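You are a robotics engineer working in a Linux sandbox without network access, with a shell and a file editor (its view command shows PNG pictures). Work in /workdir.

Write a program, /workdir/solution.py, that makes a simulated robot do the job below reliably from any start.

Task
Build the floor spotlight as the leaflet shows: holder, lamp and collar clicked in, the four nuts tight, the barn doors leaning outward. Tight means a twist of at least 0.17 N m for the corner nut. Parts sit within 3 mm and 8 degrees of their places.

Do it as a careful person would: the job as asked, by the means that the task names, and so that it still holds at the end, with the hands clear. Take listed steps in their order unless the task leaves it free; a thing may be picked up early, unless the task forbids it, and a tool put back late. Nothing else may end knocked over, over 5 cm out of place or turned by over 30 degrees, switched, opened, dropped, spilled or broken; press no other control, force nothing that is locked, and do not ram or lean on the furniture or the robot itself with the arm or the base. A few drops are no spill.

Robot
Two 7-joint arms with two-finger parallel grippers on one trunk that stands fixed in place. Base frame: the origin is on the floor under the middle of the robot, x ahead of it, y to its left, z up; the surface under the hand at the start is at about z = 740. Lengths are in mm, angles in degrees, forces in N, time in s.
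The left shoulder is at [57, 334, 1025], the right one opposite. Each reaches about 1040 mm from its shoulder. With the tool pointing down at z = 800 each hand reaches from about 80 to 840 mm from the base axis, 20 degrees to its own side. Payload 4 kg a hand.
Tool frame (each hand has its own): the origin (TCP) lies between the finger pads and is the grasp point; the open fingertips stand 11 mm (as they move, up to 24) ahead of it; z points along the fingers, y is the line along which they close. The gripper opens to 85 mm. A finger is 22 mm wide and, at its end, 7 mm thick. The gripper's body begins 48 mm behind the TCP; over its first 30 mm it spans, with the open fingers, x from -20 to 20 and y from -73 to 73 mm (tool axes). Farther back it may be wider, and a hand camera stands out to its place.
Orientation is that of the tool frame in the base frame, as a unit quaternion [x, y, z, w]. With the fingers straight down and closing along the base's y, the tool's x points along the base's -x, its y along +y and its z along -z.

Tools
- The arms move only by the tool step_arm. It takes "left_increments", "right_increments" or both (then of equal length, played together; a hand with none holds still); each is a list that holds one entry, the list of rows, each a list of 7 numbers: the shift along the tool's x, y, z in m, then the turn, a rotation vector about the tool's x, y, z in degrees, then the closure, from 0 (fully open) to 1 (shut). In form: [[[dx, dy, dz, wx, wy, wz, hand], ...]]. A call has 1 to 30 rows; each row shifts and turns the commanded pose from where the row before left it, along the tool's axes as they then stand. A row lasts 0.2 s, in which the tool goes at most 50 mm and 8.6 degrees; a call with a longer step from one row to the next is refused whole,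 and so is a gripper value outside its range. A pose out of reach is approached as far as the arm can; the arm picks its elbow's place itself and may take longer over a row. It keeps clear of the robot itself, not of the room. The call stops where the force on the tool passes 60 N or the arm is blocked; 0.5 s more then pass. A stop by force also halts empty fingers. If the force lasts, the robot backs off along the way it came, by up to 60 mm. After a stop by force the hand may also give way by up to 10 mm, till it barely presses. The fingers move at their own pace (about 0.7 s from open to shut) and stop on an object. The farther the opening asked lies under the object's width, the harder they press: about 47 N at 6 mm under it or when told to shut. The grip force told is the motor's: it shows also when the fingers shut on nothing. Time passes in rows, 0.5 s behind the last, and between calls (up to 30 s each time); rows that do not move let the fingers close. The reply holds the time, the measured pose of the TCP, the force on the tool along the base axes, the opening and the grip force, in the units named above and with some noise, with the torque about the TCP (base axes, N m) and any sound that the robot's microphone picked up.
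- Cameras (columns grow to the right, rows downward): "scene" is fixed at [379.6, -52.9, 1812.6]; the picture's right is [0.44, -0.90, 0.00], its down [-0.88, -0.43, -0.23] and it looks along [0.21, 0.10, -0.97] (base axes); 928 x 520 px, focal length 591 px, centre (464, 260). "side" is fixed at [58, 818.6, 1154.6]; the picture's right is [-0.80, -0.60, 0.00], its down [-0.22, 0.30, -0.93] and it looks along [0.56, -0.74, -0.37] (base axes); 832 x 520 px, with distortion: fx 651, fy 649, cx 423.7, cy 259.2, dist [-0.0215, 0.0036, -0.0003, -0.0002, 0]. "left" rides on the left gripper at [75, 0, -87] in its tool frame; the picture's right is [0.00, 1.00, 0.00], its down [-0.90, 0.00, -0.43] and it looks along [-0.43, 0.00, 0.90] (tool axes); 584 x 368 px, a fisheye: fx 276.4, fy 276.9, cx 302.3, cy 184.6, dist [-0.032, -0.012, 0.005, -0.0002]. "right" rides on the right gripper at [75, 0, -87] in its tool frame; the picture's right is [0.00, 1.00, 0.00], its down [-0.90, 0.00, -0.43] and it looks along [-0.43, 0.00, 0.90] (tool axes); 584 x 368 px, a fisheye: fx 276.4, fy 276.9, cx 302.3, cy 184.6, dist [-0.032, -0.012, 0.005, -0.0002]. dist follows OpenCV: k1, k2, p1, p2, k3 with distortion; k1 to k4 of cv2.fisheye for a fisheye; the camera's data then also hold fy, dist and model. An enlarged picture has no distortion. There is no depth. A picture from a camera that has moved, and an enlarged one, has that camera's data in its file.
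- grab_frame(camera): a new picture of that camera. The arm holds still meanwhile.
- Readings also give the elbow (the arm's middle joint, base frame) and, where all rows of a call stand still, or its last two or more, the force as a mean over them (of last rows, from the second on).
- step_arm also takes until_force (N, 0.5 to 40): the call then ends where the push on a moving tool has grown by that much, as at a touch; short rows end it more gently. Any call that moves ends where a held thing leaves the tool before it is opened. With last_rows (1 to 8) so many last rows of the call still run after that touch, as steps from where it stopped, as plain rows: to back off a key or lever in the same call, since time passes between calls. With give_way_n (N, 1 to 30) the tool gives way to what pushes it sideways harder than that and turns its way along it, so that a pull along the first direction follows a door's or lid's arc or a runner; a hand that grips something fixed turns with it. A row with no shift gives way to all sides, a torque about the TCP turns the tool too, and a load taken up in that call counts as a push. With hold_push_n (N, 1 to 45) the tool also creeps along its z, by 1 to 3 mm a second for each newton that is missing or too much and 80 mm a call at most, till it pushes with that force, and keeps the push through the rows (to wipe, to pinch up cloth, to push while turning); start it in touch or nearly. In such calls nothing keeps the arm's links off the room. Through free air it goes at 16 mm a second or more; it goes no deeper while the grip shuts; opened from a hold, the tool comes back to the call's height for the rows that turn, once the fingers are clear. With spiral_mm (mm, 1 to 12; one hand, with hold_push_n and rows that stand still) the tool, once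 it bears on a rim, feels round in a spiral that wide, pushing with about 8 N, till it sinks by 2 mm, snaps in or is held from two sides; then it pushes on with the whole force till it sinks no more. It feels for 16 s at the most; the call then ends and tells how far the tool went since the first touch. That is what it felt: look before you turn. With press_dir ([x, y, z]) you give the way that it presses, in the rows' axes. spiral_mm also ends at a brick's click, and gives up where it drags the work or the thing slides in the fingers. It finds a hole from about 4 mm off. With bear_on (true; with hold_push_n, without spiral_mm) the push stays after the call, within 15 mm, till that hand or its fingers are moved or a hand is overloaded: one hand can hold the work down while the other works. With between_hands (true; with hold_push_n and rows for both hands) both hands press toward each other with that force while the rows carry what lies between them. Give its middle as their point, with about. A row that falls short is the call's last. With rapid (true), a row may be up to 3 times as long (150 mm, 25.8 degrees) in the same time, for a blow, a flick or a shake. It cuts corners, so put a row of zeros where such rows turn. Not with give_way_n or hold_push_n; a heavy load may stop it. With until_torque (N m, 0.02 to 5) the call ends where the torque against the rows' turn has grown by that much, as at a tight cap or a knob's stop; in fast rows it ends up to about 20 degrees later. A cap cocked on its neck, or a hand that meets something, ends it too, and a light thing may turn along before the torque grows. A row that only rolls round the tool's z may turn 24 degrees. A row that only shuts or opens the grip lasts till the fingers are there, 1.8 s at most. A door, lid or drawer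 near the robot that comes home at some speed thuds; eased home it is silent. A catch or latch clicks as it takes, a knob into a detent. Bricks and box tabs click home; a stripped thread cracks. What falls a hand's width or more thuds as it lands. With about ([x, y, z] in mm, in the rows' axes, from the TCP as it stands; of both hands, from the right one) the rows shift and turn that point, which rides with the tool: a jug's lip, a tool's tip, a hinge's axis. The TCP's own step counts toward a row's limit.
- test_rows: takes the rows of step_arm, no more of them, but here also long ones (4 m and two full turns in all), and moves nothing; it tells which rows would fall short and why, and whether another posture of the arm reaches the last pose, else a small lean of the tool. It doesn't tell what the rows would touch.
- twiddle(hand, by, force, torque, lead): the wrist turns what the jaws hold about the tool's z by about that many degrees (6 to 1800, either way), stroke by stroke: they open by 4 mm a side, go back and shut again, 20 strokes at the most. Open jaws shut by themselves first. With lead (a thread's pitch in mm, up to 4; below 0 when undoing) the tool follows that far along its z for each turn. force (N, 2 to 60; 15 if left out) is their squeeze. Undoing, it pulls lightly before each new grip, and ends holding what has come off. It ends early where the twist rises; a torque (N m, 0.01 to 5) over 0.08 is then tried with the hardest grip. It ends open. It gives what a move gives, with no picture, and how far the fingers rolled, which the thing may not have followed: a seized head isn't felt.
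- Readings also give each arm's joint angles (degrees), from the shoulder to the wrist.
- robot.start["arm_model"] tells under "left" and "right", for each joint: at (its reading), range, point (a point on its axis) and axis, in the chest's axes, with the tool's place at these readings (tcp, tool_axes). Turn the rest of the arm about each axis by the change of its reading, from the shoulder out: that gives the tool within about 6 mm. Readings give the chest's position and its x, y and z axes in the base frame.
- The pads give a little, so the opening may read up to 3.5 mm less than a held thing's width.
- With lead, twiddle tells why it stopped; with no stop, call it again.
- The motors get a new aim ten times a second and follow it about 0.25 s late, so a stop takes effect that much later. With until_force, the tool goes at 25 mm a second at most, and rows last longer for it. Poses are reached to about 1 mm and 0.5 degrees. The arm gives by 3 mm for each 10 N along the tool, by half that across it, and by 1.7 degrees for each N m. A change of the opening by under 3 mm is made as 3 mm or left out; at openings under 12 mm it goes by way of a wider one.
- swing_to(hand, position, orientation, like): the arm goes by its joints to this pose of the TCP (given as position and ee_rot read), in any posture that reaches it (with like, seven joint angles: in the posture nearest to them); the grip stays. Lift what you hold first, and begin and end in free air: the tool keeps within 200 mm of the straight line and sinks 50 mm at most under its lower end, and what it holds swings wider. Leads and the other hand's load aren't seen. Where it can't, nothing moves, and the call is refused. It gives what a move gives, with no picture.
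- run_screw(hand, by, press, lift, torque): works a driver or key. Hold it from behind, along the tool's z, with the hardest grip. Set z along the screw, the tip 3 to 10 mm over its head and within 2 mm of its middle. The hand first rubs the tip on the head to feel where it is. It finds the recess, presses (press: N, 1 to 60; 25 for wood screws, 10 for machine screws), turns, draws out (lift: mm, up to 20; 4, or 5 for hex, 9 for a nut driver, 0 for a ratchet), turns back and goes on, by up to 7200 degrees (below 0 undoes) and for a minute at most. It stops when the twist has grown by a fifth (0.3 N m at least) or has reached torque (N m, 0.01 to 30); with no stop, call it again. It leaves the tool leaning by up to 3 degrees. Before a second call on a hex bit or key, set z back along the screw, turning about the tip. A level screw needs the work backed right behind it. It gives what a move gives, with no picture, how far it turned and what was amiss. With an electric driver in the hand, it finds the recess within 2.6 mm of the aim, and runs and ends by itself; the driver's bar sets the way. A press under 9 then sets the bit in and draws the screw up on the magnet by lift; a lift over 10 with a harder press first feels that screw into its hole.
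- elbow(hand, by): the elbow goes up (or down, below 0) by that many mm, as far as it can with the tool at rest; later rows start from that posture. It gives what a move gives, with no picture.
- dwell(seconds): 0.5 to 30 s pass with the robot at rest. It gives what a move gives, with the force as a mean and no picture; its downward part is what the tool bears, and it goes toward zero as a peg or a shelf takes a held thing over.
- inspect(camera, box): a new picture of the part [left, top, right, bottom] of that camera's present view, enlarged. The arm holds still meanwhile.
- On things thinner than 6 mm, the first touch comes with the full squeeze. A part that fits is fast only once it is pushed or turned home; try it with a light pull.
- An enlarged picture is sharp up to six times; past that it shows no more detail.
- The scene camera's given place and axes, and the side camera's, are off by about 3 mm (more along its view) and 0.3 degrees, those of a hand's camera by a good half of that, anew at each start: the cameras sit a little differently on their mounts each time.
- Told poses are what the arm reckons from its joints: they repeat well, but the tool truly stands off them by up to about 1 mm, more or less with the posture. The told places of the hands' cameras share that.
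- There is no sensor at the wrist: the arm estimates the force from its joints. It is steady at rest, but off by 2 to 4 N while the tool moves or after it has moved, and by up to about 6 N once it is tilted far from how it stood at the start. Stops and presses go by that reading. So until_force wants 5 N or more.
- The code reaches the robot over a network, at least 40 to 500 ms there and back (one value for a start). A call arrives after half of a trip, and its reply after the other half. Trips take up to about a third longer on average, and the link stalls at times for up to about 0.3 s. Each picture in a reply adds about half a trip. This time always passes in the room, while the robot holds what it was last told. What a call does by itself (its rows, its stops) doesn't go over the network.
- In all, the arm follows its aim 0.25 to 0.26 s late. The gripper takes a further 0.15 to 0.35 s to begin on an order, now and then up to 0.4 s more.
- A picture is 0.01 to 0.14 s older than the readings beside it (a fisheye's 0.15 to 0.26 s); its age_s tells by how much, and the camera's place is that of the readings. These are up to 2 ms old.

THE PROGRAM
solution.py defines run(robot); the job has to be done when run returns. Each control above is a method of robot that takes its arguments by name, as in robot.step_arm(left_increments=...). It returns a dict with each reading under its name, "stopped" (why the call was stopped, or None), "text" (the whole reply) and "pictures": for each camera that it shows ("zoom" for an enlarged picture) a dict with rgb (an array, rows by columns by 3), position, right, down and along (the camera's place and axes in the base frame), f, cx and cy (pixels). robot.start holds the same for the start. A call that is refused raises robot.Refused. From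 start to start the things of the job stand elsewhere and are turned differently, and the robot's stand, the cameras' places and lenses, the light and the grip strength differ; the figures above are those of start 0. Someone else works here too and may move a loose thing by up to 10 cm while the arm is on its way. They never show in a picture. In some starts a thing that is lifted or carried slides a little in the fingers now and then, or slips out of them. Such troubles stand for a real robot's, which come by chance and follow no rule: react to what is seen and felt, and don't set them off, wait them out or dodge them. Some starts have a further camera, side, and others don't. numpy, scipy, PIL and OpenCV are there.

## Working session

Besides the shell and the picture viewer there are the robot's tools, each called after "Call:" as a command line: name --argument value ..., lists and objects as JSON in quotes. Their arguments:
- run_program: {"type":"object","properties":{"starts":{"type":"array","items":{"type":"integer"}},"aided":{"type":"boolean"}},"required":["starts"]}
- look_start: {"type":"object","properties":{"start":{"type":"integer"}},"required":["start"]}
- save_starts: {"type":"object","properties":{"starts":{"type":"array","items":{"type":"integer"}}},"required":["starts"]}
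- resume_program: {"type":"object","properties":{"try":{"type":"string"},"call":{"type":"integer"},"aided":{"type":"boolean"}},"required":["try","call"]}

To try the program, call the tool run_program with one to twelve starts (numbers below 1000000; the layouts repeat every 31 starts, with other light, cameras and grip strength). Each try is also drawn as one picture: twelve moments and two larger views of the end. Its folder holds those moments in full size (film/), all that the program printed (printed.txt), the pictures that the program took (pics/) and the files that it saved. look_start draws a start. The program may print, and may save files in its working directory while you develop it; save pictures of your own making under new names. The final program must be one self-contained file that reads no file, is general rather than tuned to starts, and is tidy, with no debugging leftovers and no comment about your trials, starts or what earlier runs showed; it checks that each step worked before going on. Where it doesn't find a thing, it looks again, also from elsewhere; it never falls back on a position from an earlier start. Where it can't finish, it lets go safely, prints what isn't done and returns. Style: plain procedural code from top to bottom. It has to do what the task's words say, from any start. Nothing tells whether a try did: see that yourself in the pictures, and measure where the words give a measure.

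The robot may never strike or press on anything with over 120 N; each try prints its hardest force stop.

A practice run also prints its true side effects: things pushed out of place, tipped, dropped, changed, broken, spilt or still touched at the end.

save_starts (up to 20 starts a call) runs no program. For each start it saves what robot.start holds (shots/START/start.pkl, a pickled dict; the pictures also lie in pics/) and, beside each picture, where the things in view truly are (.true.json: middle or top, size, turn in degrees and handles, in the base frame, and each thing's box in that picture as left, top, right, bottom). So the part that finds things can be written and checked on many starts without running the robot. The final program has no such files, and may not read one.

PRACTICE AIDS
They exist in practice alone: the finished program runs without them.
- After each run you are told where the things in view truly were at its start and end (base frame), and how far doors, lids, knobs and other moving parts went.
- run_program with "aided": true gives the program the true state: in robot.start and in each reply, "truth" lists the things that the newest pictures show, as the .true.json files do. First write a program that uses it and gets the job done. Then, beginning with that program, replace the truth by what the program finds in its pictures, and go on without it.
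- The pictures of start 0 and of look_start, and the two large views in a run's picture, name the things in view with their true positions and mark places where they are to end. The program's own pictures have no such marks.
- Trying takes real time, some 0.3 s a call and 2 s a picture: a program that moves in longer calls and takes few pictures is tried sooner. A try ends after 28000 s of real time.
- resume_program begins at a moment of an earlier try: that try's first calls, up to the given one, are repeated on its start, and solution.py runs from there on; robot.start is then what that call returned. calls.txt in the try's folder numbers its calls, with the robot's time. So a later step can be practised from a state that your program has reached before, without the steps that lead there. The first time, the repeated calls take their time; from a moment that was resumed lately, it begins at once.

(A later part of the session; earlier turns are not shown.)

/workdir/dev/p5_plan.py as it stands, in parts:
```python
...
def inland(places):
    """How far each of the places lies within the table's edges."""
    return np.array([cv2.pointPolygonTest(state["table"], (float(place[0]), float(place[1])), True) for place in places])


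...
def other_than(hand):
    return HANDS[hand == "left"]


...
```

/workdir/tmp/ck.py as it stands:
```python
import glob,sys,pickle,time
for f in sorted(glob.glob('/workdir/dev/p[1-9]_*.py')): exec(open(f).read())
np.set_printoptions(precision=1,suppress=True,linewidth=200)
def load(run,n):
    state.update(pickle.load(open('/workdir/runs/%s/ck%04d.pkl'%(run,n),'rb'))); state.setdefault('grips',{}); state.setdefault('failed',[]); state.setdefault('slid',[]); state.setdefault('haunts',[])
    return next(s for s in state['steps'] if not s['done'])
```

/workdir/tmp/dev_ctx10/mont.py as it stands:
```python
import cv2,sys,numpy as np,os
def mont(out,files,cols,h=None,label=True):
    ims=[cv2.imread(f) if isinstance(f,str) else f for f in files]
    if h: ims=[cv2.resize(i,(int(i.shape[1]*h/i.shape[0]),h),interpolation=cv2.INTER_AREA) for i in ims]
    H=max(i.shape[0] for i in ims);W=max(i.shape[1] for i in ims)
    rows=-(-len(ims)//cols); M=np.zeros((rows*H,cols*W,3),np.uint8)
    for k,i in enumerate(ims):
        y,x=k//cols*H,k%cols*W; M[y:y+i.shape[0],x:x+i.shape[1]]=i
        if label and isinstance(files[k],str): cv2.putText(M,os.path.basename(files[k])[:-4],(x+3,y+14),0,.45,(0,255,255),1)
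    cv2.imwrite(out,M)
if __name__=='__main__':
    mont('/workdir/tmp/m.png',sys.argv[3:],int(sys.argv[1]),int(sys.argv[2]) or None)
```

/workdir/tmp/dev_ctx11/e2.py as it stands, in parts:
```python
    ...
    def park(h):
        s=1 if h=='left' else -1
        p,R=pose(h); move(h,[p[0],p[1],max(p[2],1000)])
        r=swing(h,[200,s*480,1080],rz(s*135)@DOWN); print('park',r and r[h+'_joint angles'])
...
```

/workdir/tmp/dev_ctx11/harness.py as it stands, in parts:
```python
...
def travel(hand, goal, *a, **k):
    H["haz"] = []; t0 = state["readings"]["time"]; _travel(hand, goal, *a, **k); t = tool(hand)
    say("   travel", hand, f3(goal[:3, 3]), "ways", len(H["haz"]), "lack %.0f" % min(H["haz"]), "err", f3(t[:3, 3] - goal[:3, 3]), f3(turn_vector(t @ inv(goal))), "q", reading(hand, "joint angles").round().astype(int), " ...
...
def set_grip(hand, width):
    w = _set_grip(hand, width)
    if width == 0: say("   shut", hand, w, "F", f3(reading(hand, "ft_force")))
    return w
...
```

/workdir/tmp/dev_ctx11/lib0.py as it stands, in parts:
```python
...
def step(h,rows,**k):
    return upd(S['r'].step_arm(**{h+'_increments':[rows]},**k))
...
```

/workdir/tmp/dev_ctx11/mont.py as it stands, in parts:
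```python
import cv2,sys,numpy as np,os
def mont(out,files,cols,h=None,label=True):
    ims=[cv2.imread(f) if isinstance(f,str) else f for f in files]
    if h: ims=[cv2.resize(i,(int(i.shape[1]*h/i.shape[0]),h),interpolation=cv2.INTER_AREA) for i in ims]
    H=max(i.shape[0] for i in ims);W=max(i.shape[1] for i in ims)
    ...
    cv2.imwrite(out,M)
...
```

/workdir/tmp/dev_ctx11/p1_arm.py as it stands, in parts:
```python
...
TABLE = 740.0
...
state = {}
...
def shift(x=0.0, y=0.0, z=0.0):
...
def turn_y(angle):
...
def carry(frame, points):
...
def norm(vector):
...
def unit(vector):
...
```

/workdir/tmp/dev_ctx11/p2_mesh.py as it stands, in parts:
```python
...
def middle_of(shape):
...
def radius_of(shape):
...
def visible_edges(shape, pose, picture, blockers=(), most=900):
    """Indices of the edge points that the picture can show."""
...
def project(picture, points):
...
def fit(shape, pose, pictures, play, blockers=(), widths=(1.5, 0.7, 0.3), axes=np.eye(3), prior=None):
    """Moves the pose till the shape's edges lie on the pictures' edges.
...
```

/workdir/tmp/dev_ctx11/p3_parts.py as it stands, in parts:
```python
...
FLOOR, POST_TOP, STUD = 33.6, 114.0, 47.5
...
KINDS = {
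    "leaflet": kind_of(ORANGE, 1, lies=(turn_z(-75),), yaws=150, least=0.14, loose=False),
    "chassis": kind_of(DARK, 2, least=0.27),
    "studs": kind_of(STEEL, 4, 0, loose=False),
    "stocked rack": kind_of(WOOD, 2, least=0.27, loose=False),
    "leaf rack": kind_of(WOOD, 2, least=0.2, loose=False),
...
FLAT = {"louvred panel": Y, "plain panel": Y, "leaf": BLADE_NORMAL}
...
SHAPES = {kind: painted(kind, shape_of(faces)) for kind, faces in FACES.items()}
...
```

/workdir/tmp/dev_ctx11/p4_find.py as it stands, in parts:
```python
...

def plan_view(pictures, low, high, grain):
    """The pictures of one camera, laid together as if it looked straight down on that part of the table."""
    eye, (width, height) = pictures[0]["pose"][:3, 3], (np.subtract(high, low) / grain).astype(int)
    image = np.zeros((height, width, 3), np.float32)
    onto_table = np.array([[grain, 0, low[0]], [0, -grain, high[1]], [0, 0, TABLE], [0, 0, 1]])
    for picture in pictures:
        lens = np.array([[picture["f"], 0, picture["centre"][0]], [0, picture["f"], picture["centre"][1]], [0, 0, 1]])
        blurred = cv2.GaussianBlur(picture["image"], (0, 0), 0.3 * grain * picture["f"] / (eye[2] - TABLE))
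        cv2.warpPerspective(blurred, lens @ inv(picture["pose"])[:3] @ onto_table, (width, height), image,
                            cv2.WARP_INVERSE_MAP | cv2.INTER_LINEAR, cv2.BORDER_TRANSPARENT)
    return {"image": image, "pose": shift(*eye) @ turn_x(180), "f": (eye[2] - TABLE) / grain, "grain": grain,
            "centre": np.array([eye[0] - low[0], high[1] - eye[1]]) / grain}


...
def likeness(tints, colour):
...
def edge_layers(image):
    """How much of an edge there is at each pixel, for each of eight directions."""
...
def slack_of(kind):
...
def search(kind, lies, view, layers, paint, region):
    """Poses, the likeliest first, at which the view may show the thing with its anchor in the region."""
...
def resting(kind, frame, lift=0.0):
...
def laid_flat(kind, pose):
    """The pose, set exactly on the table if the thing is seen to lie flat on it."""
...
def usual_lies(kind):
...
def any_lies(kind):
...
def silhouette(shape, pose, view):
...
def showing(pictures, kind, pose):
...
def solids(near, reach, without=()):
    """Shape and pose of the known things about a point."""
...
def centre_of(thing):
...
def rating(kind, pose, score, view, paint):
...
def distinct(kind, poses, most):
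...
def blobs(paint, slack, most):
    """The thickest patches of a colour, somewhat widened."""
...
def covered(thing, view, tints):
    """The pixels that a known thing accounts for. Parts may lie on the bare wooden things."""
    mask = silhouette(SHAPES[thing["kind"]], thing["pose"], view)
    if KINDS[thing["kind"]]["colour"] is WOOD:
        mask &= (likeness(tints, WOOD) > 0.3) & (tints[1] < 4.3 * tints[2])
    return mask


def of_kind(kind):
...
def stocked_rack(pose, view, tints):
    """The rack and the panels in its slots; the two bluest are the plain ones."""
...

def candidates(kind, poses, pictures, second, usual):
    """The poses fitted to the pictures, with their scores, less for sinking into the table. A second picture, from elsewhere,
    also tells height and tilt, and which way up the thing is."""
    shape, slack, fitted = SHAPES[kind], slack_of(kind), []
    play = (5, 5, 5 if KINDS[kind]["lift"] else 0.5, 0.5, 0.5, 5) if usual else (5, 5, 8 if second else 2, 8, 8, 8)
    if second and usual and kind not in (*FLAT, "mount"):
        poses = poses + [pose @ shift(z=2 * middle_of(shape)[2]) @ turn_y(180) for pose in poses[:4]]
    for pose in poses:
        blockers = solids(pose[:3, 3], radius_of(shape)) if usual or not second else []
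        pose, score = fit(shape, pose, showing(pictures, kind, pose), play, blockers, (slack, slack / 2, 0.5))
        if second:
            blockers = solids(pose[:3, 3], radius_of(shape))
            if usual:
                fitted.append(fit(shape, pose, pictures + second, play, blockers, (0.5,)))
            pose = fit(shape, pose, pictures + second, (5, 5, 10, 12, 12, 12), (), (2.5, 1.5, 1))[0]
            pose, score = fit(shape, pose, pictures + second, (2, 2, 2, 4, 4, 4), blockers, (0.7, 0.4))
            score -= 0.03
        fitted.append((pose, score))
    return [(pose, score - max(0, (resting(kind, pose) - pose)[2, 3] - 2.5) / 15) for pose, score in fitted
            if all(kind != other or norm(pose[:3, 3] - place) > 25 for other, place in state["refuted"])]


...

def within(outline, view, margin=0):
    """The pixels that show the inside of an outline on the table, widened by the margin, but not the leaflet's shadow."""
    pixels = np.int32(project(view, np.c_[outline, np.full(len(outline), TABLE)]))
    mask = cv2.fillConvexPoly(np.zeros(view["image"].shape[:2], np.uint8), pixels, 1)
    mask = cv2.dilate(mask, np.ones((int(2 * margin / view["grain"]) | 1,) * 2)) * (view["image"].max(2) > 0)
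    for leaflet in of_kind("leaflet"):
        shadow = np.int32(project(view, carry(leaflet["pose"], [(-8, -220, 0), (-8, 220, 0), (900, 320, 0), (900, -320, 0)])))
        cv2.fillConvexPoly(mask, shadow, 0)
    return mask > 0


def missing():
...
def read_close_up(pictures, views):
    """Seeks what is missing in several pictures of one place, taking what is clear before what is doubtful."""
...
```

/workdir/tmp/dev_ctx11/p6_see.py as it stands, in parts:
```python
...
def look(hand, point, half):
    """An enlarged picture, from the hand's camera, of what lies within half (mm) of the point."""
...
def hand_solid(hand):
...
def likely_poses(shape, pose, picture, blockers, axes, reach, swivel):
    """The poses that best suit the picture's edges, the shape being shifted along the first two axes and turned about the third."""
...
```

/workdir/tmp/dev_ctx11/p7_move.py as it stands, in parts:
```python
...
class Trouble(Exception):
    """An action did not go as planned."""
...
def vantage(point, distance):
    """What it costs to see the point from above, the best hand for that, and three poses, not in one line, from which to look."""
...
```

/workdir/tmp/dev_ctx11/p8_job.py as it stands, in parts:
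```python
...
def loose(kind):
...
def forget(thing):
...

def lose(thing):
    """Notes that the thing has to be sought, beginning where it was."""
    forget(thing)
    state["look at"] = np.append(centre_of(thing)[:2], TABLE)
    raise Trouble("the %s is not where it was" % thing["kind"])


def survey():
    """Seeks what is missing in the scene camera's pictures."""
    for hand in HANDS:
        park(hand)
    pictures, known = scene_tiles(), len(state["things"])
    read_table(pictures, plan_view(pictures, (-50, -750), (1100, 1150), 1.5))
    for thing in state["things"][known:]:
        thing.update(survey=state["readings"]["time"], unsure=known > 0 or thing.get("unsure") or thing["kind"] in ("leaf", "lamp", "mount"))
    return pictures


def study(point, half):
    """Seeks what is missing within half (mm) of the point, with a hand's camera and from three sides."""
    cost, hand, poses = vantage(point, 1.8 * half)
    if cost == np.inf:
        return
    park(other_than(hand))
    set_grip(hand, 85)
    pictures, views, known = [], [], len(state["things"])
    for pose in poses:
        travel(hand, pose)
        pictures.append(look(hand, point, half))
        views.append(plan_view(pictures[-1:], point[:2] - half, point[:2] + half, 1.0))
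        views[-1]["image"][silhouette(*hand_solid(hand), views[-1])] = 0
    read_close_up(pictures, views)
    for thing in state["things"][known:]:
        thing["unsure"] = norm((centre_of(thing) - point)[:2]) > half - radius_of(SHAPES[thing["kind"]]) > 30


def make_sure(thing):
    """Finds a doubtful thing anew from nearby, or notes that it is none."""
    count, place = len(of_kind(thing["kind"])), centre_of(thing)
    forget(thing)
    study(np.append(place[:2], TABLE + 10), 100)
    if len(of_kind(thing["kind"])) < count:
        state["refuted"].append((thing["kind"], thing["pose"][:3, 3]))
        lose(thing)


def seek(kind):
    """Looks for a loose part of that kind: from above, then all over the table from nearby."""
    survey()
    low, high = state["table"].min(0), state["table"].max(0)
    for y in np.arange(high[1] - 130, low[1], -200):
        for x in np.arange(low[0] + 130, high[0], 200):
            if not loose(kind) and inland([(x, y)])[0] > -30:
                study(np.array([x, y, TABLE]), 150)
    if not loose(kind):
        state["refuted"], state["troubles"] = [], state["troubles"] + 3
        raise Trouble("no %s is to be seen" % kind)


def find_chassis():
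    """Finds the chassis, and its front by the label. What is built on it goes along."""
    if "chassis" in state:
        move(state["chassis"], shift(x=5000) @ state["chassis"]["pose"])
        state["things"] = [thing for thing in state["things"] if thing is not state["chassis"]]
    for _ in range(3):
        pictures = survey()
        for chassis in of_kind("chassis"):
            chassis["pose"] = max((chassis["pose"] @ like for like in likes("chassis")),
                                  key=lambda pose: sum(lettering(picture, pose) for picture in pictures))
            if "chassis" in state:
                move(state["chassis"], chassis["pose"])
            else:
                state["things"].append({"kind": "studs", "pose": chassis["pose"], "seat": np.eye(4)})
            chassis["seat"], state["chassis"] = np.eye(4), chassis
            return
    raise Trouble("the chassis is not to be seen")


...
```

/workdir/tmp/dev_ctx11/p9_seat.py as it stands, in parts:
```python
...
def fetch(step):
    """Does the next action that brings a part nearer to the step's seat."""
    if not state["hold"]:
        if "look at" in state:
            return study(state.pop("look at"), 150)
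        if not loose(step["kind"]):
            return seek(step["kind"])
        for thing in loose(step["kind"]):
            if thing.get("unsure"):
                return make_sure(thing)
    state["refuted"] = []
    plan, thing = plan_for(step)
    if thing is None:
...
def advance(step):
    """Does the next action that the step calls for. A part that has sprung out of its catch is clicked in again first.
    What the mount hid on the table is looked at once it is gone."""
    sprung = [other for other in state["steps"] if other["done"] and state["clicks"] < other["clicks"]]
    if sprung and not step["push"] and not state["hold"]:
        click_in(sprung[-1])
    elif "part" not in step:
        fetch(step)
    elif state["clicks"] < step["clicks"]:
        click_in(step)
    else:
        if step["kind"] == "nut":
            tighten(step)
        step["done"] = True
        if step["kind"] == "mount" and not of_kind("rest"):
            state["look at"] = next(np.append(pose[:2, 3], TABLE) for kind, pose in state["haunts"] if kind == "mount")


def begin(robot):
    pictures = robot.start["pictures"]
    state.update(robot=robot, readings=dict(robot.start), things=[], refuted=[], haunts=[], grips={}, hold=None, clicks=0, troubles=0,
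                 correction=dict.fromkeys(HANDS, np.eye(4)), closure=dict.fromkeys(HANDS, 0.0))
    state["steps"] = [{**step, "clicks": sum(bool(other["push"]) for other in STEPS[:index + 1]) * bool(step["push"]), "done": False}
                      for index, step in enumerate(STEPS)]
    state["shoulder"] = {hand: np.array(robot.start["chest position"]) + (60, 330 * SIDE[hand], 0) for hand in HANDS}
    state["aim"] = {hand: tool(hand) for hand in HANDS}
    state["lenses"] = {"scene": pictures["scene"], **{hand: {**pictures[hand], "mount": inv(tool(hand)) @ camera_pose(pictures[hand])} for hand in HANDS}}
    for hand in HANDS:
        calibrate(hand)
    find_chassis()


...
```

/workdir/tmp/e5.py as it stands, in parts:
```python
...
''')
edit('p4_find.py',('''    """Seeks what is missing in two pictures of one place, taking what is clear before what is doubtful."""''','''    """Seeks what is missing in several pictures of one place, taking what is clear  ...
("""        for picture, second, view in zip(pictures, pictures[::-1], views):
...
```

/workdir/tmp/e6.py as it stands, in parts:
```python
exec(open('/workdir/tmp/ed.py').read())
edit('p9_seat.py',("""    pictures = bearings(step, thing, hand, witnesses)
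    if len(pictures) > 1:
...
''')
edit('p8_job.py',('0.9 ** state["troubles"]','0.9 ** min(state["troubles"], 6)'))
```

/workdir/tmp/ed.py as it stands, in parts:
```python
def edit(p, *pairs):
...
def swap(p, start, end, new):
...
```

```bash
cd /workdir && cat > tmp/sl.py <<'E'
import glob,re,sys,numpy as np
out=[]
for d in sorted(glob.glob('/workdir/runs/%s_*'%sys.argv[1])):
    L=open(d+'/log.txt').read().split('\n'); C=None; k=''; row=[]
    for i,l in enumerate(L):
        if C is None and 'locate chassis' in l: C=np.array(re.search(r'at \[(.*?)\]',l)[1].split(),float)
    for i,l in enumerate(L):
        if l.startswith('STEP'): k=l.split()[2]
        if 'left the tool' in l:
            P=np.array(re.search(r'\[([^\]]*)\] F',l)[1].split(),float)
            row.append('%s d%.0f z%.0f'%(k[:5],np.linalg.norm((P-C)[:2]),P[2]-740))
    if row: print(d[-12:].replace('start',''),'; '.join(row))
E
python3 tmp/sl.py '03[0678]'; grep -h -B3 -A3 "left the tool" runs/038_start244/log.txt | cut -c1-260
```

```text
s/030_0 colla d0 z166
s/030_1 colla d6 z166; filte d122 z227
/030_13 lamp d359 z22; plain d196 z133
/030_16 nut d59 z152; colla d16 z167
/030_17 lens d173 z190; colla d1 z166
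/030_24 colla d2 z168
/030_27 lens d89 z240; colla d2 z167; leaf d311 z29
s/030_3 leaf d326 z29
s/030_8 lamp d310 z44
036_128 ring d429 z70; lens d421 z74; colla d1 z163; leaf d212 z69
036_133 nut d283 z190; nut d124 z182; colla d1 z165; leaf d373 z158
036_135 colla d2 z163
036_139 lamp d265 z26; colla d1 z162
036_149 refle d396 z78; lens d3 z254
036_150 mount d237 z31; colla d1 z162
036_153 nut d205 z56; colla d1 z163
036_154 colla d2 z165; leaf d189 z187; leaf d142 z308; leaf d432 z63
036_171 colla d131 z147; colla d1 z172; leaf d180 z59
037_186 colla d0 z162
037_187 colla d1 z162
037_189 colla d1 z163; leaf d318 z82
037_191 colla d3 z181; leaf d480 z68; leaf d397 z63
037_192 plain d180 z127; colla d154 z178; colla d1 z163; leaf d244 z116; leaf d218 z106
037_193 colla d1 z162
037_199 colla d0 z164
037_200 mount d145 z179; colla d1 z163
037_203 lamp d16 z107; colla d1 z163
037_204 ring d306 z184; plain d178 z128; colla d1 z162; leaf d292 z99
037_208 louvr d202 z128; mount d1 z144; colla d1 z162
037_209 ring d465 z66; colla d282 z70; colla d1 z163
038_219 colla d1 z162
038_225 colla d1 z162
038_227 colla d2 z165; colla d2 z162
038_229 colla d1 z163
038_236 ring d379 z73; colla d175 z120; colla d1 z164; leaf d376 z82
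038_237 louvr d210 z129; colla d2 z162
038_238 colla d1 z161
038_239 colla d1 z163; leaf d273 z30
038_240 mount d245 z77; nut d140 z141; colla d1 z163
038_241 mount d167 z125; nut d149 z153
038_244 mount d228 z76; mount d65 z183
   #468 t794 step_arm {'until_force': 8} [643.2 36.3 776.1] F [-0.2 -0.9 0.8] w 66.0 
     line left err [-0.1 0.3 -0.1] [-0.3 -0.1 -0.0]
   shut left 58.1 F [-0.1 -1.2 1.0]
   #470 t798 step_arm {} [643.6 36.7 816.4] F [0.0 -2.1 0.9] w 39.9 stopped in row 5 (left hand): the held thing left the tool; the commanded pose is now the measured one
     line left err [0.4 0.4 0.1] [0.1 -0.0 -0.0]
  !! pick_up the mount has slipped
  > recover #470 t798 real1007
--
STEP 8 mount #511
  plan 0.0 last:left lean0 w58 gap11 gc0.5  0.0s
  > put_home #511 t869 real1069
   #513 t874 step_arm {} [467.2 267.7 922.6] F [-0.4 -1.8 0.2] w 45.9 stopped in row 17 (left hand): the held thing left the tool; the commanded pose is now the measured one
  !! put_home the arm was stopped on its way
  > recover #513 t874 real1075
   shut left 0.0 F [0.5 -2.4 0.3]
```

```bash
cd /workdir && cat tmp/st2.py tmp/sv.py; sed -n 40,188p dev/p2_mesh.py
```

```text
# replay a study: st2.py 035/72:406 ...
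import sys,os; args=sys.argv[1:]
exec(open('/workdir/tmp/ck.py').read()); import json
sys.path.insert(0,'/workdir/tmp'); import sv
_rating=rating; seen={}
def rating(kind,pose,score,view,paint):
    r=_rating(kind,pose,score,view,paint); seen.setdefault(kind,[]).append((r,score,pose)); return r
_fm=find_missing
def find_missing(p,s,v,t,f,usual,least):
    seen.clear(); _fm(p,s,v,t,f,usual,least)
    for k,l in seen.items():
        l.sort(key=lambda x:-x[0]); print('   ',usual,least,k,*['%.2f/%.2f@%d,%d,%d t%d'%(r,s,*carry(q,middle_of(SHAPES[k])),angle_between(q[:3,2],Z)) for r,s,q in l[:int(os.environ.get('K',2))]])
ims=[]
for a in args:
    r,n=a.split(':'); run=r.replace('/','_start'); n=int(n); step=load(run,n)
    if 'lost at' in state or 'look at' in state: point,half=state.pop('lost at' if 'lost at' in state else 'look at'),150
    else:
        thing=next(t for t in loose(step['kind']) if t.get('unsure')); forget(thing); point,half=np.append(centre_of(thing)[:2],TABLE+10),100
    cs=[c for c in (int(l.split()[0]) for l in open(f'/workdir/runs/{run}/calls.txt') if 'inspect' in l) if c>n][:3]
    hand=vantage(point,1.8*half)[1]; pictures=[as_picture(sv.pic(run,c),state['correction'][hand]) for c in cs]; views=[]; state['readings'][hand+'_grip_width']=85
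    for p in pictures:
        views.append(plan_view([p],point[:2]-half,point[:2]+half,1.0)); t=p['pose']@inv(state['correction'][hand])@inv(state['lenses'][hand]['mount'])
        views[-1]['image'][silhouette(hand_solid(hand)[0],t,views[-1])]=0
    known=len(state['things']); t0=time.time(); print(a,missing()); read_close_up(pictures,views)
    print('  ->',[(t['kind'],centre_of(t).round(1),round(angle_between(t['pose'][:3,2],Z))) for t in state['things'][known:]],'%.0fs'%(time.time()-t0))
    for p in pictures:
        im=np.ascontiguousarray((np.clip(p['image'][...,::-1]/255,0,1)**.7*255).astype(np.uint8))
        for t in state['things'][known:]:
            sh=SHAPES[t['kind']]
            for u in project(p,carry(t['pose'],sh['points'][visible_edges(sh,t['pose'],p)])): cv2.circle(im,(int(u[0]),int(u[1])),1,(0,0,255),-1)
        ims.append(cv2.resize(im,(420,420)))
ims+= [ims[0]*0]*(-len(ims)%4 if len(ims)>2 else 0)
cv2.imwrite('/workdir/tmp/m.png',np.vstack([np.hstack(ims[i:i+4]) for i in range(0,len(ims),4)]))
import glob,json,cv2,pickle,numpy as np
def rundir(i): return glob.glob(f'/workdir/runs/01[012]_start{i}')[0]
def load(f):
    d=json.load(open(f[:-4]+'.json')); d['rgb']=cv2.imread(f)[...,::-1].copy(); return d
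def survey_data(i):
    r=rundir(i); fs=sorted(glob.glob(r+'/pics/*.png')); k=max(j for j,f in enumerate(fs) if f.endswith('_scene.png'))
    return fs[k],fs[k+1:k+10],fs[k+10:],pickle.load(open(r+'/truth.pkl','rb'))
def pic(run,n):
    calls=[int(l.split()[0]) for l in open(f'/workdir/runs/{run}/calls.txt') if 'inspect' in l]
    fs=sorted(glob.glob(f'/workdir/runs/{run}/pics/*_zoom.png'),key=lambda f:int(f.split('/')[-1].split('_')[0]))
    return load(fs[calls.index(n)-len(calls)])
        for a, b in zip(face, np.roll(face, -1, 0)):
            key_a, key_b = tuple(a.round(3)), tuple(b.round(3))
            other = open_edges.pop((key_b, key_a), None)
            if other is None:
                open_edges[key_a, key_b] = normal
            elif other @ normal < 0.9999:
                count = int(norm(b - a) / spacing + 0.47) or 1
                points += [(a + (b - a) * (index + 0.5) / count, unit(b - a), normal, other) for index in range(count)]
    points = np.array(points)
    triangles, facing = map(np.array, zip(*[((face[0], face[index], face[index + 1]), normal)
                                            for face, normal in zip(faces, normals) for index in range(1, len(face) - 1)]))
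    areas = np.clip((np.cross(triangles[:, 1] - triangles[:, 0], triangles[:, 2] - triangles[:, 0]) * facing).sum(1), 0, None) / 2
    chance = np.random.default_rng(0)
    picked = chance.choice(len(areas), int(np.clip(areas.sum() / 16, 300, 2500)), p=areas / areas.sum())
    skin = (triangles[picked] * chance.dirichlet((1, 1, 1), len(picked))[..., None]).sum(1)
    return {"points": points[:, 0], "tangents": points[:, 1], "normals": points[:, 2:], "triangles": triangles,
            "sharp": (points[:, 2] * points[:, 3]).sum(1) < 0.85, "facing": facing, "skin": skin}


def middle_of(shape):
    return (shape["points"].min(0) + shape["points"].max(0)) / 2


def radius_of(shape):
    return norm(shape["points"] - middle_of(shape)).max()


def hidden(eye, points, shape):
    """Which points (in the shape's frame) the shape hides from the eye."""
    corners = (shape["triangles"] - eye).astype(np.float32)
    corners = corners[(corners[:, 0] * shape["facing"]).sum(1) < 0]
    if not len(corners) or not len(points):
        return np.zeros(len(points), bool)
    rays = (points - eye).astype(np.float32)
    planes = [np.cross(corners[:, index], corners[:, (index + 1) % 3]) for index in range(3)]
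    sides = [rays @ plane.T for plane in planes]
    volume = (planes[0] * corners[:, 2]).sum(1)
    inside = (sides[0] <= 0) & (sides[1] <= 0) & (sides[2] <= 0)
    nearer = (sides[0] + sides[1] + sides[2]) * (1 - 0.4 / norm(rays))[:, None] < volume
    return (inside & nearer).any(1)


def visible_edges(shape, pose, picture, blockers=(), most=900):
    """Indices of the edge points that the picture can show."""
    eye = carry(inv(pose), picture["pose"][:3, 3])
    front = np.einsum("ijk,ik->ij", shape["normals"], eye - shape["points"]) > 0
    chosen = np.flatnonzero(np.where(shape["sharp"], front.any(1), front[:, 0] != front[:, 1]))
    pixels = project(picture, carry(pose, shape["points"][chosen]))
    height, width = picture["image"].shape[:2]
    chosen = chosen[((pixels > 4) & (pixels < (width - 5, height - 5))).all(1)]
    chosen = chosen[::len(chosen) // most + 1]
    lifted = shape["points"] + 0.06 * shape["normals"].sum(1)
    for other, other_pose in ((shape, pose), *blockers):
        into = inv(other_pose)
        chosen = chosen[~hidden(carry(into, picture["pose"][:3, 3]), carry(into @ pose, lifted[chosen]), other)]
    return chosen


# ---------------------------------------------------------------- fitting a shape to pictures

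def camera_pose(data):
    frame = shift(*data["position"])
    frame[:3, :3] = Rotation.from_matrix(np.c_[data["right"], data["down"], data["along"]]).as_matrix()
    return frame


def as_picture(data, correction=np.eye(4)):
    return {"image": cv2.GaussianBlur(data["rgb"].astype(np.float32), (0, 0), 0.9), "f": data["f"],
            "centre": np.array([data["cx"], data["cy"]]) - 0.5, "pose": camera_pose(data) @ correction}


def project(picture, points):
    local = carry(inv(picture["pose"]), points)
    return picture["f"] * local[..., :2] / np.maximum(local[..., 2:], 1.0) + picture["centre"]


def sample(image, pixels):
    flat = pixels.reshape(len(pixels), -1, 2).astype(np.float32)
    values = cv2.remap(image, flat, None, cv2.INTER_LINEAR, borderMode=cv2.BORDER_REPLICATE)
    return values.reshape(*pixels.shape[:-1], -1)


def measure_edges(picture, points, tangents, reach):
    """For each edge point: the offsets (mm) and strengths of the picture's edges beside it,
    and the direction in space along which the offsets count."""
    pixels = project(picture, points)
    along = project(picture, points + tangents * 0.1) - pixels
    rays = points - picture["pose"][:3, 3]
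    sideways = unit(np.cross(rays, tangents))
    foreshortened = norm(np.cross(unit(rays), tangents)) < 0.25
    along = unit(along)
    across = along[:, ::-1] * (-1, 1)
    scale = ((project(picture, points + sideways * 0.1) - pixels) * across).sum(1) * 10
    steps = int(reach * np.median(np.abs(scale))) + 4
    offsets = np.arange(-steps, steps + 1)
    spots = pixels[:, None, None] + offsets[None, :, None, None] * across[:, None, None] \
        + np.array([-2.5, 0, 2.5])[None, None, :, None] * along[:, None, None]
    profile = sample(picture["image"], spots).mean(2)
    slope = norm(profile[:, 2:] - profile[:, :-2])
    before, here, after = slope[:, :-2], slope[:, 1:-1], slope[:, 2:]
    contrast = (here - 1.5) / (profile[:, 2:-2].mean(2) + 25)
    strength = np.where((here > before) & (here >= after), np.clip(contrast, 0, None), 0)
    strength = strength ** 2 / (strength ** 2 + 0.07 ** 2) * ~foreshortened[:, None]
    place = offsets[2:-2] + 0.5 * (after - before) / np.maximum(2 * here - before - after, 1e-6)
    best = np.argsort(-strength, axis=1)[:, :5]
    found = np.take_along_axis(np.clip(place, -steps, steps), best, 1) / np.where(np.abs(scale) < 1e-3, 1, scale)[:, None]
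    return found, np.take_along_axis(strength, best, 1), sideways


def nudged(pose, pivot, change):
    """The pose shifted by change[:3] and turned about the pivot by change[3:], in base axes."""
    return shift(*(pivot + change[:3])) @ turn(change[3:]) @ shift(*-pivot) @ pose


def fit(shape, pose, pictures, play, blockers=(), widths=(1.5, 0.7, 0.3), axes=np.eye(3), prior=None):
    """Moves the pose till the shape's edges lie on the pictures' edges.

    play: how far the pose is expected to lie off the prior, along and about the given axes (mm, degrees).
    Returns the pose and the share of the edges that were found."""
    prior = pose if prior is None else prior
    middle = middle_of(shape)
    basis = np.kron(np.eye(2), axes)
    stiffness = basis @ np.diag(1 / np.square(play)) @ basis.T
    score = 0.0
    for width in widths:
        pivot, parts = carry(pose, middle), []
        for picture in pictures:
            chosen = visible_edges(shape, pose, picture, blockers)
            if len(chosen) > 5:
                points = carry(pose, shape["points"][chosen])
                found, strength, sideways = measure_edges(picture, points, shape["tangents"][chosen] @ pose[:3, :3].T, 3 * width)
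                grain = norm(points - picture["pose"][:3, 3]) / picture["f"]
                parts.append((found, strength, np.c_[sideways, np.radians(np.cross(points - pivot, sideways))], grain))
        if not parts:
            return pose, 0.0
        found, strength, jacobian, grain = (np.concatenate(column) for column in zip(*parts))
        strayed = np.r_[pivot - carry(prior, middle), turn_vector(pose @ inv(prior))]
        change = np.zeros(6)
        for spread in np.geomspace(width, width * 0.45, 6):
            spreads = np.hypot(spread, 0.5 * grain)[:, None]
            misses = found - (jacobian @ change)[:, None]
            likely = strength * np.exp(-0.5 * (misses / spreads) ** 2)
            weights = likely / (likely.sum(1, keepdims=True) + 0.15) / (8 * spreads ** 2)
            normal = jacobian.T @ (jacobian * weights.sum(1, keepdims=True))
            change = np.linalg.solve(normal + stiffness, jacobian.T @ (weights * found).sum(1) - stiffness @ strayed)
        pose = nudged(pose, pivot, change)
        misses = (found - (jacobian @ change)[:, None]) / np.hypot(0.3, 0.8 * grain)[:, None]
        score = float((strength * np.exp(-0.5 * misses ** 2)).max(1).sum() / max(len(found), 25))
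    return pose, score
```

```bash
cd /workdir && export OMP_NUM_THREADS=1 OPENBLAS_NUM_THREADS=1; K=14 python3 tmp/st2.py 038/241:908 | cut -c1-600
```

```text
038/241:908 ['nut']
    True 0.62 nut 0.57/0.60@513,-177,746 t179 0.52/0.56@513,-177,746 t0 0.51/0.56@514,-178,746 t176 0.46/0.49@514,-178,743 t4 0.23/0.25@507,-177,747 t179 0.23/0.27@507,-177,746 t0 0.23/0.27@515,-182,751 t9 0.22/0.27@519,-177,747 t0 0.21/0.26@518,-177,754 t9 0.21/0.25@507,-175,746 t169 0.20/0.24@506,-175,746 t8 0.19/0.24@513,-169,746 t0 0.19/0.22@513,-173,743 t178 0.18/0.26@523,-177,746 t179
    True 0.62 nut 0.59/0.60@513,-177,746 t179 0.57/0.58@513,-177,746 t0 0.55/0.57@514,-177,746 t177 0.50/0.50@514,-178,743 t4 0.24/0.27@515,-182,751 t10 0.23/0.26@516,-183,747 t0 0.22/0.25@521,-179,748 t14 0.21/0.24@513,-185,746 t179 0.21/0.26@508,-177,747 t179 0.20/0.25@522,-176,747 t0 0.20/0.27@523,-177,746 t179 0.17/0.24@513,-169,746 t0 0.17/0.17@514,-181,745 t161 0.13/0.19@504,-179,746 t0
    True 0.62 nut 0.57/0.60@513,-177,746 t179 0.56/0.59@513,-178,746 t0 0.53/0.56@514,-178,746 t176 0.47/0.49@514,-178,743 t5 0.31/0.33@514,-175,748 t159 0.27/0.30@513,-181,755 t9 0.23/0.25@515,-171,747 t179 0.21/0.27@521,-180,748 t16 0.21/0.28@514,-183,747 t0 0.21/0.24@515,-171,747 t0 0.20/0.26@507,-174,746 t171 0.19/0.23@515,-172,749 t8 0.17/0.22@506,-176,746 t0 0.17/0.21@514,-181,745 t167
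    False 0.53 nut 0.58/0.59@516,-177,746 t21 0.56/0.57@512,-177,746 t15 0.54/0.56@514,-178,746 t176 0.53/0.56@514,-176,745 t18 0.50/0.55@514,-179,745 t17 0.37/0.38@516,-177,752 t100 0.35/0.36@516,-177,759 t83 0.35/0.37@513,-177,751 t78 0.33/0.34@518,-178,755 t54 0.31/0.34@516,-179,750 t112 0.29/0.30@511,-180,749 t111 0.22/0.23@515,-177,747 t143 0.13/0.13@514,-175,744 t83 0.12/0.35@699,-270,749 t75
  -> [('nut', array([ 516. , -177.1,  746.3]), 22)] 2s
```

View /workdir/tmp/m.png

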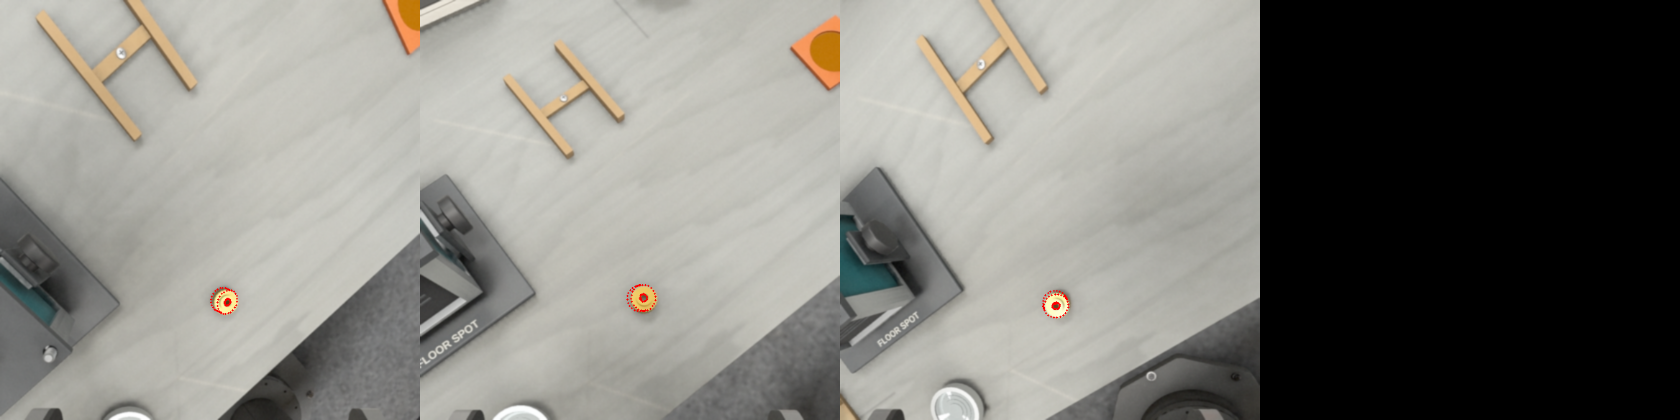

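```bash
cd /workdir && export OMP_NUM_THREADS=1 OPENBLAS_NUM_THREADS=1; grep -n "look at\|plan_view\|def shape_of" dev/p*.py; cat > tmp/e1.py <<'E'
exec(open('/workdir/tmp/ed.py').read())
edit('p4_find.py',
('''def plan_view(pictures, low, high, grain):
    """The pictures of one camera, laid together as if it looked straight down on that part of the table."""''',
'''def plan_view(pictures, low, high, grain, level=TABLE):
    """The pictures of one camera, laid together as if it looked straight down on that part of the table, or of a higher level."""'''),
("onto_table = np.array([[grain, 0, low[0]], [0, -grain, high[1]], [0, 0, TABLE], [0, 0, 1]])","onto_level = np.array([[grain, 0, low[0]], [0, -grain, high[1]], [0, 0, level], [0, 0, 1]])"),
('0.3 * grain * picture["f"] / (eye[2] - TABLE))','0.3 * grain * picture["f"] / (eye[2] - level))'),
("@ onto_table,","@ onto_level,"),
('"f": (eye[2] - TABLE) / grain, "grain": grain,','"f": (eye[2] - level) / grain, "grain": grain, "lift": level - TABLE,'),
('''    """The pixels that a known thing accounts for. Parts may lie on the bare wooden things."""
    mask = silhouette(SHAPES[thing["kind"]], thing["pose"], view)
''','''    """The pixels that a known thing accounts for. Parts may lie on the bare wooden things and, above the table, on what is built."""
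    mask = silhouette(SHAPES[thing["kind"]], thing["pose"], view) & (not (view["lift"] and "seat" in thing))
'''))
swap('p4_find.py','def candidates(','def within(','''def built():
    """Shape and pose of the chassis and of the parts on it."""
    return [(SHAPES[thing["kind"]], thing["pose"]) for thing in state["things"] if "seat" in thing]


def strange_edges(view):
    """The view's edge layers; above the table, without the edges of what is built."""
    known = np.zeros(view["image"].shape[:2], np.uint8)
    for shape, pose in built() if view["lift"] else ():
        pixels = project(view, carry(pose, shape["points"][visible_edges(shape, pose, view, built(), 5000)]))
        known[tuple(np.int32(pixels.round()).T[::-1])] = 1
    return [layer * (1 - cv2.dilate(known, np.ones((3, 3)))) for layer in edge_layers(view["image"])]


def guesses(kind, wanted, usual, second, view, layers, paint):
    """Rough poses for the things of that kind. A second picture, from elsewhere, can tell height and which way up a thing is."""
    shape, lies = SHAPES[kind], usual_lies(kind) if usual else any_lies(kind)
    lifts = np.add(view["lift"], (-24, -8, 8, 24) if view["lift"] and usual else (0,))
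    region = blobs(paint, slack_of(kind), 4 * wanted + 6 if usual or view["lift"] else wanted + 1)
    poses = search(kind, [shift(z=lift) @ lie for lift in lifts for lie in lies], view, layers, paint, region)
    poses = distinct(kind, poses, (6 + 5 * wanted) * (1 if usual else 3))
    for index, pose in enumerate(poses if view["lift"] else ()):
        ray = unit(carry(pose, middle_of(shape)) - view["pose"][:3, 3])
        poses[index] = (likely_poses(shape, pose, second[-1], (), np.c_[ray, np.cross(ray, Z) / 20, Z], 32, 0) + [pose])[0]
    if second and usual:
        poses += [pose @ shift(z=2 * middle_of(shape)[2]) @ turn_y(180) for pose in poses[:4] if kind not in (*FLAT, "mount")]
        poses += [pose for other, pose in state["haunts"][-6:] if other == kind and showing([view], kind, pose)]
    return poses


def candidates(kind, poses, pictures, second, usual):
    """The poses fitted to the pictures, with their scores."""
    shape, slack, fitted = SHAPES[kind], slack_of(kind), []
    play = (5, 5, 5 if KINDS[kind]["lift"] else 0.5, 0.5, 0.5, 5) if usual else (5, 5, 8 if second else 2, 8, 8, 8)
    for pose in poses:
        blockers = solids(pose[:3, 3], radius_of(shape)) if usual or not second else []
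        pose, score = fit(shape, pose, showing(pictures, kind, pose), play, blockers, (slack, slack / 2, 0.5))
        if second:
            blockers = solids(pose[:3, 3], radius_of(shape))
            if usual:
                fitted.append(fit(shape, pose, pictures + second, play, blockers, (0.5,)))
            pose = fit(shape, pose, pictures + second, (5, 5, 10, 12, 12, 12), (), (2.5, 1.5, 1))[0]
            pose, score = fit(shape, pose, pictures + second, (2, 2, 2, 4, 4, 4), blockers, (0.7, 0.4))
            score -= 0.03
        fitted.append((pose, score))
    return [(pose, score) for pose, score in fitted
            if all(kind != other or norm(pose[:3, 3] - place) > 25 for other, place in state["refuted"])]


def doubts(kind, poses):
    """What speaks against each of the poses: that the thing would sink into the table, or share its edges with what is built."""
    edges = cKDTree(np.vstack([np.zeros((1, 3))] + [carry(pose, shape["points"]) for shape, pose in built()]))
    shared = [(edges.query(carry(pose, SHAPES[kind]["points"][::3]), distance_upper_bound=2)[0] < 2).mean() for pose in poses]
    return [max(0, (resting(kind, pose) - pose)[2, 3] - 2.5) / 15 + max(0, share - 0.15) for pose, share in zip(poses, shared)]


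def find_missing(pictures, second, view, tints, free, usual, least):
    """Adds what the free part of the view shows of the things not known: as they are apt to lie or have lain, or lying any way."""
    layers = strange_edges(view)
    for thing in state["things"]:
        free = free & ~covered(thing, view, tints)
    for kind, facts in KINDS.items():
        wanted = facts["count"] - len(of_kind("panel rack" if kind == "stocked rack" else kind))
        sought = facts["loose"] or not least or second and usual and not view["lift"] and kind in ("rest", "block", "leaf rack")
        if wanted <= 0 or not sought or kind == "chassis" and not usual:
            continue
        paint, fitted = likeness(tints, facts["colour"]) * free, []
        for plainly in {usual, usual or bool(second)}:
            fitted += candidates(kind, guesses(kind, wanted, plainly, second, view, layers, paint), pictures, second, plainly)
        fitted = [(pose, score - doubt) for (pose, score), doubt in zip(fitted, doubts(kind, [pose for pose, _ in fitted]))]
        for _ in range(wanted if fitted else 0):
            ratings = [rating(kind, pose, score, view, paint) for pose, score in fitted]
            if max(ratings) < (least or facts["least"]):
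                break
            pose = laid_flat(kind, fitted[np.argmax(ratings)][0])
            new = stocked_rack(pose, view, tints) if kind == "stocked rack" else [{"kind": kind, "pose": pose, "unsure": bool(least)}]
            state["things"] += new
            for thing in new:
                free = free & ~covered(thing, view, tints)
            paint = paint * free


''')
swap('p8_job.py','def lose(','def survey(','''def decks():
    """The middles of the chassis' top and of its floor."""
    return [carry(state["chassis"]["pose"], Z * height) for height in (POST_TOP + 18, FLOOR)]


def lose(thing):
    """Notes that the thing has to be sought: where it was and, if that is near the chassis, on what is built."""
    forget(thing)
    below, (top, floor) = np.append(centre_of(thing)[:2], TABLE), decks()
    distance = norm((below - top)[:2])
    state["look at"] = [top, floor, below] if distance < 75 else [below, floor, top] if distance < 200 else [below]
    raise Trouble("the %s is not where it was" % thing["kind"])


''')
swap('p8_job.py','def study(','def find_chassis(','''def study(point, half):
    """Seeks what is missing within half (mm) of the point and at its level, with a hand's camera and from three sides.
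    What shows small or at the rim of the pictures stays doubtful."""
    cost, hand, poses = vantage(point + 10 * Z, max(1.8 * half, 180))
    if cost == np.inf:
        return
    park(other_than(hand))
    set_grip(hand, 85)
    pictures, views, known = [], [], len(state["things"])
    for pose in poses:
        travel(hand, pose)
        pictures.append(look(hand, point + 10 * Z, half))
        views.append(plan_view(pictures[-1:], point[:2] - half, point[:2] + half, 1.0, point[2]))
        views[-1]["image"][silhouette(*hand_solid(hand), views[-1])] = 0
    read_close_up(pictures, views)
    for thing in state["things"][known:]:
        margin = half - radius_of(SHAPES[thing["kind"]])
        thing["unsure"] = margin > 60 or norm((centre_of(thing) - point)[:2]) > margin
    if not missing():
        state["look at"] = []


def make_sure(thing):
    """Finds a doubtful thing anew from nearby, or notes that it is none."""
    count, place, shape = len(of_kind(thing["kind"])), centre_of(thing), SHAPES[thing["kind"]]
    bottom = carry(thing["pose"], shape["points"])[:, 2].min()
    place[2] = bottom if bottom > TABLE + 5 and norm((place - decks()[0])[:2]) < 110 else TABLE
    forget(thing)
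    study(place, radius_of(shape) + 55)
    if len(of_kind(thing["kind"])) < count:
        state["refuted"].append((thing["kind"], thing["pose"][:3, 3]))
        lose(thing)


def seek(kind):
    """Looks for a loose part of that kind: from above, then from nearby on the chassis and all over the table."""
    survey()
    low, high = state["table"].min(0), state["table"].max(0)
    places = [np.array([x, y, TABLE]) for y in np.arange(high[1] - 130, low[1], -200) for x in np.arange(low[0] + 130, high[0], 200)]
    for place in places + decks():
        if not loose(kind) and inland([place])[0] > -30:
            study(place, 150)
    if not loose(kind):
        state["refuted"], state["troubles"] = [], state["troubles"] + 3
        raise Trouble("no %s is to be seen" % kind)


''')
edit('p8_job.py',("from above, then from nearby on the chassis and all over the table","from above, then from nearby all over the table and on the chassis"))
edit('p9_seat.py',('''        if "look at" in state:
            return study(state.pop("look at"), 150)''','''        if state["look at"]:
            return study(state["look at"].pop(0), 150)'''),
('''state["look at"] = next(np.append(pose[:2, 3], TABLE) for kind, pose in state["haunts"] if kind == "mount")''',
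'''state["look at"] = [np.append(pose[:2, 3], TABLE) for kind, pose in state["haunts"] if kind == "mount"][:1]'''),
('''    state["steps"] = [''','''    state["look at"] = []
    state["steps"] = ['''))
E
python3 tmp/e1.py
python3 - <<'E'
import re
s=open('/workdir/tmp/st2.py').read()
a=s.index("    if 'lost at' in state"); b=s.index("    cs=[")
s=s[:a]+'''    la=state.pop('lost at',None); la=state.get('look at',la); la=[] if la is None else la if isinstance(la,list) else [la]
    if la: point,half=la[0],150
    else:
        thing=next(t for t in loose(step['kind']) if t.get('unsure')); forget(thing); point=centre_of(thing); sh=SHAPES[thing['kind']]; half=radius_of(sh)+55 if int(r[:3])>38 else 100
        b=carry(thing['pose'],sh['points'])[:,2].min(); point[2]=b if b>TABLE+5 and norm((point-decks()[0])[:2])<110 else TABLE
    if 'LV' in os.environ: point=decks()[int(os.environ['LV'])]
'''+s[b:]
s=s.replace("hand=vantage(point,1.8*half)[1];","hand='left' if 'left' in [l for l in open(f'/workdir/runs/{run}/calls.txt') if l.split()[0]==str(cs[0])][0] else vantage(point+10*Z,max(180,1.8*half))[1];").replace("point[:2]+half,1.0))","point[:2]+half,1.0,point[2]))")
open('/workdir/tmp/st2.py','w').write(s)
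E
grep inspect runs/038_start244/calls.txt | head -2;  K=3 python3 tmp/st2.py 038/241:908 | cut -c1-300; ls runs/038_start244/ck05*; LV=0 K=3 python3 tmp/st2.py 038/244:515 | cut -c1-300
```

```text
dev/p2_mesh.py:35:def shape_of(faces, spacing=2.0):
dev/p4_find.py:5:def plan_view(pictures, low, high, grain):
dev/p8_job.py:17:    state["look at"] = np.append(centre_of(thing)[:2], TABLE)
dev/p8_job.py:26:    read_table(pictures, plan_view(pictures, (-50, -750), (1100, 1150), 1.5))
dev/p8_job.py:43:        views.append(plan_view(pictures[-1:], point[:2] - half, point[:2] + half, 1.0))
dev/p9_seat.py:298:        if "look at" in state:
dev/p9_seat.py:299:            return study(state.pop("look at"), 150)
dev/p9_seat.py:369:            state["look at"] = next(np.append(pose[:2, 3], TABLE) for kind, pose in state["haunts"] if kind == "mount")
3 2.8 s inspect
6 6.6 s inspect
038/241:908 ['nut']
    True 0.62 nut 0.57/0.60@513,-177,746 t179 0.52/0.56@513,-177,746 t0 0.51/0.56@514,-178,746 t176
    True 0.62 nut 0.59/0.60@513,-177,746 t179 0.57/0.58@513,-177,746 t0 0.55/0.57@514,-177,746 t177
    True 0.62 nut 0.57/0.60@513,-177,746 t179 0.56/0.59@513,-178,746 t0 0.53/0.56@514,-178,746 t176
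    False 0.53 nut 0.58/0.59@516,-177,746 t21 0.57/0.60@513,-177,746 t179 0.56/0.57@512,-177,746 t15
  -> [('nut', array([ 516. , -177.1,  746.3]), 22)] 2s
runs/038_start244/ck0500.pkl
runs/038_start244/ck0511.pkl
runs/038_start244/ck0516.pkl
runs/038_start244/ck0533.pklTraceback (most recent call last):
  File "/workdir/tmp/st2.py", line 15, in <module>
    r,n=a.split(':'); run=r.replace('/','_start'); n=int(n); step=load(run,n)
                                                                  ~~~~^^^^^^^
  File "<string>", line 5, in load
FileNotFoundError: [Errno 2] No such file or directory: '/workdir/runs/038_start244/ck0515.pkl'
```

```bash
cd /workdir && export OMP_NUM_THREADS=1 OPENBLAS_NUM_THREADS=1; LV=0 K=4 python3 tmp/st2.py 038/244:516 | cut -c1-300;  cp tmp/m.png tmp/m1.png; LV=0 K=4 python3 tmp/st2.py 038/241:1023 | cut -c1-300; python3 dev/mont.py 1 330 tmp/m1.png tmp/m.png
```

```text
038/244:516 ['mount']
    True 0.62 mount 0.70/0.80@484,255,872 t11 0.70/0.80@484,255,872 t11 0.70/0.80@484,255,872 t11 0.70/0.80@484,255,872 t11
  -> [('mount', array([484.6, 256. , 872.2]), 12)] 2s
038/241:1023 ['nut']
    True 0.62 nut 0.42/0.46@627,-78,870 t0 0.41/0.45@627,-78,870 t0 0.39/0.44@627,-78,869 t0 0.39/0.43@627,-78,871 t0
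    True 0.62 nut 0.40/0.44@627,-78,871 t0 0.39/0.45@627,-78,871 t0 0.39/0.44@627,-78,871 t0 0.38/0.44@627,-79,870 t5
    True 0.62 nut 0.40/0.46@627,-78,870 t0 0.40/0.45@627,-78,869 t0 0.39/0.43@627,-78,872 t0 0.38/0.43@627,-79,870 t4
    False 0.53 nut 0.62/0.71@629,-78,873 t90 0.42/0.46@627,-78,870 t0 0.41/0.45@627,-78,870 t0 0.39/0.44@627,-78,869 t0
  -> [('nut', array([629.8, -78.6, 873.8]), 90)] 5s
```

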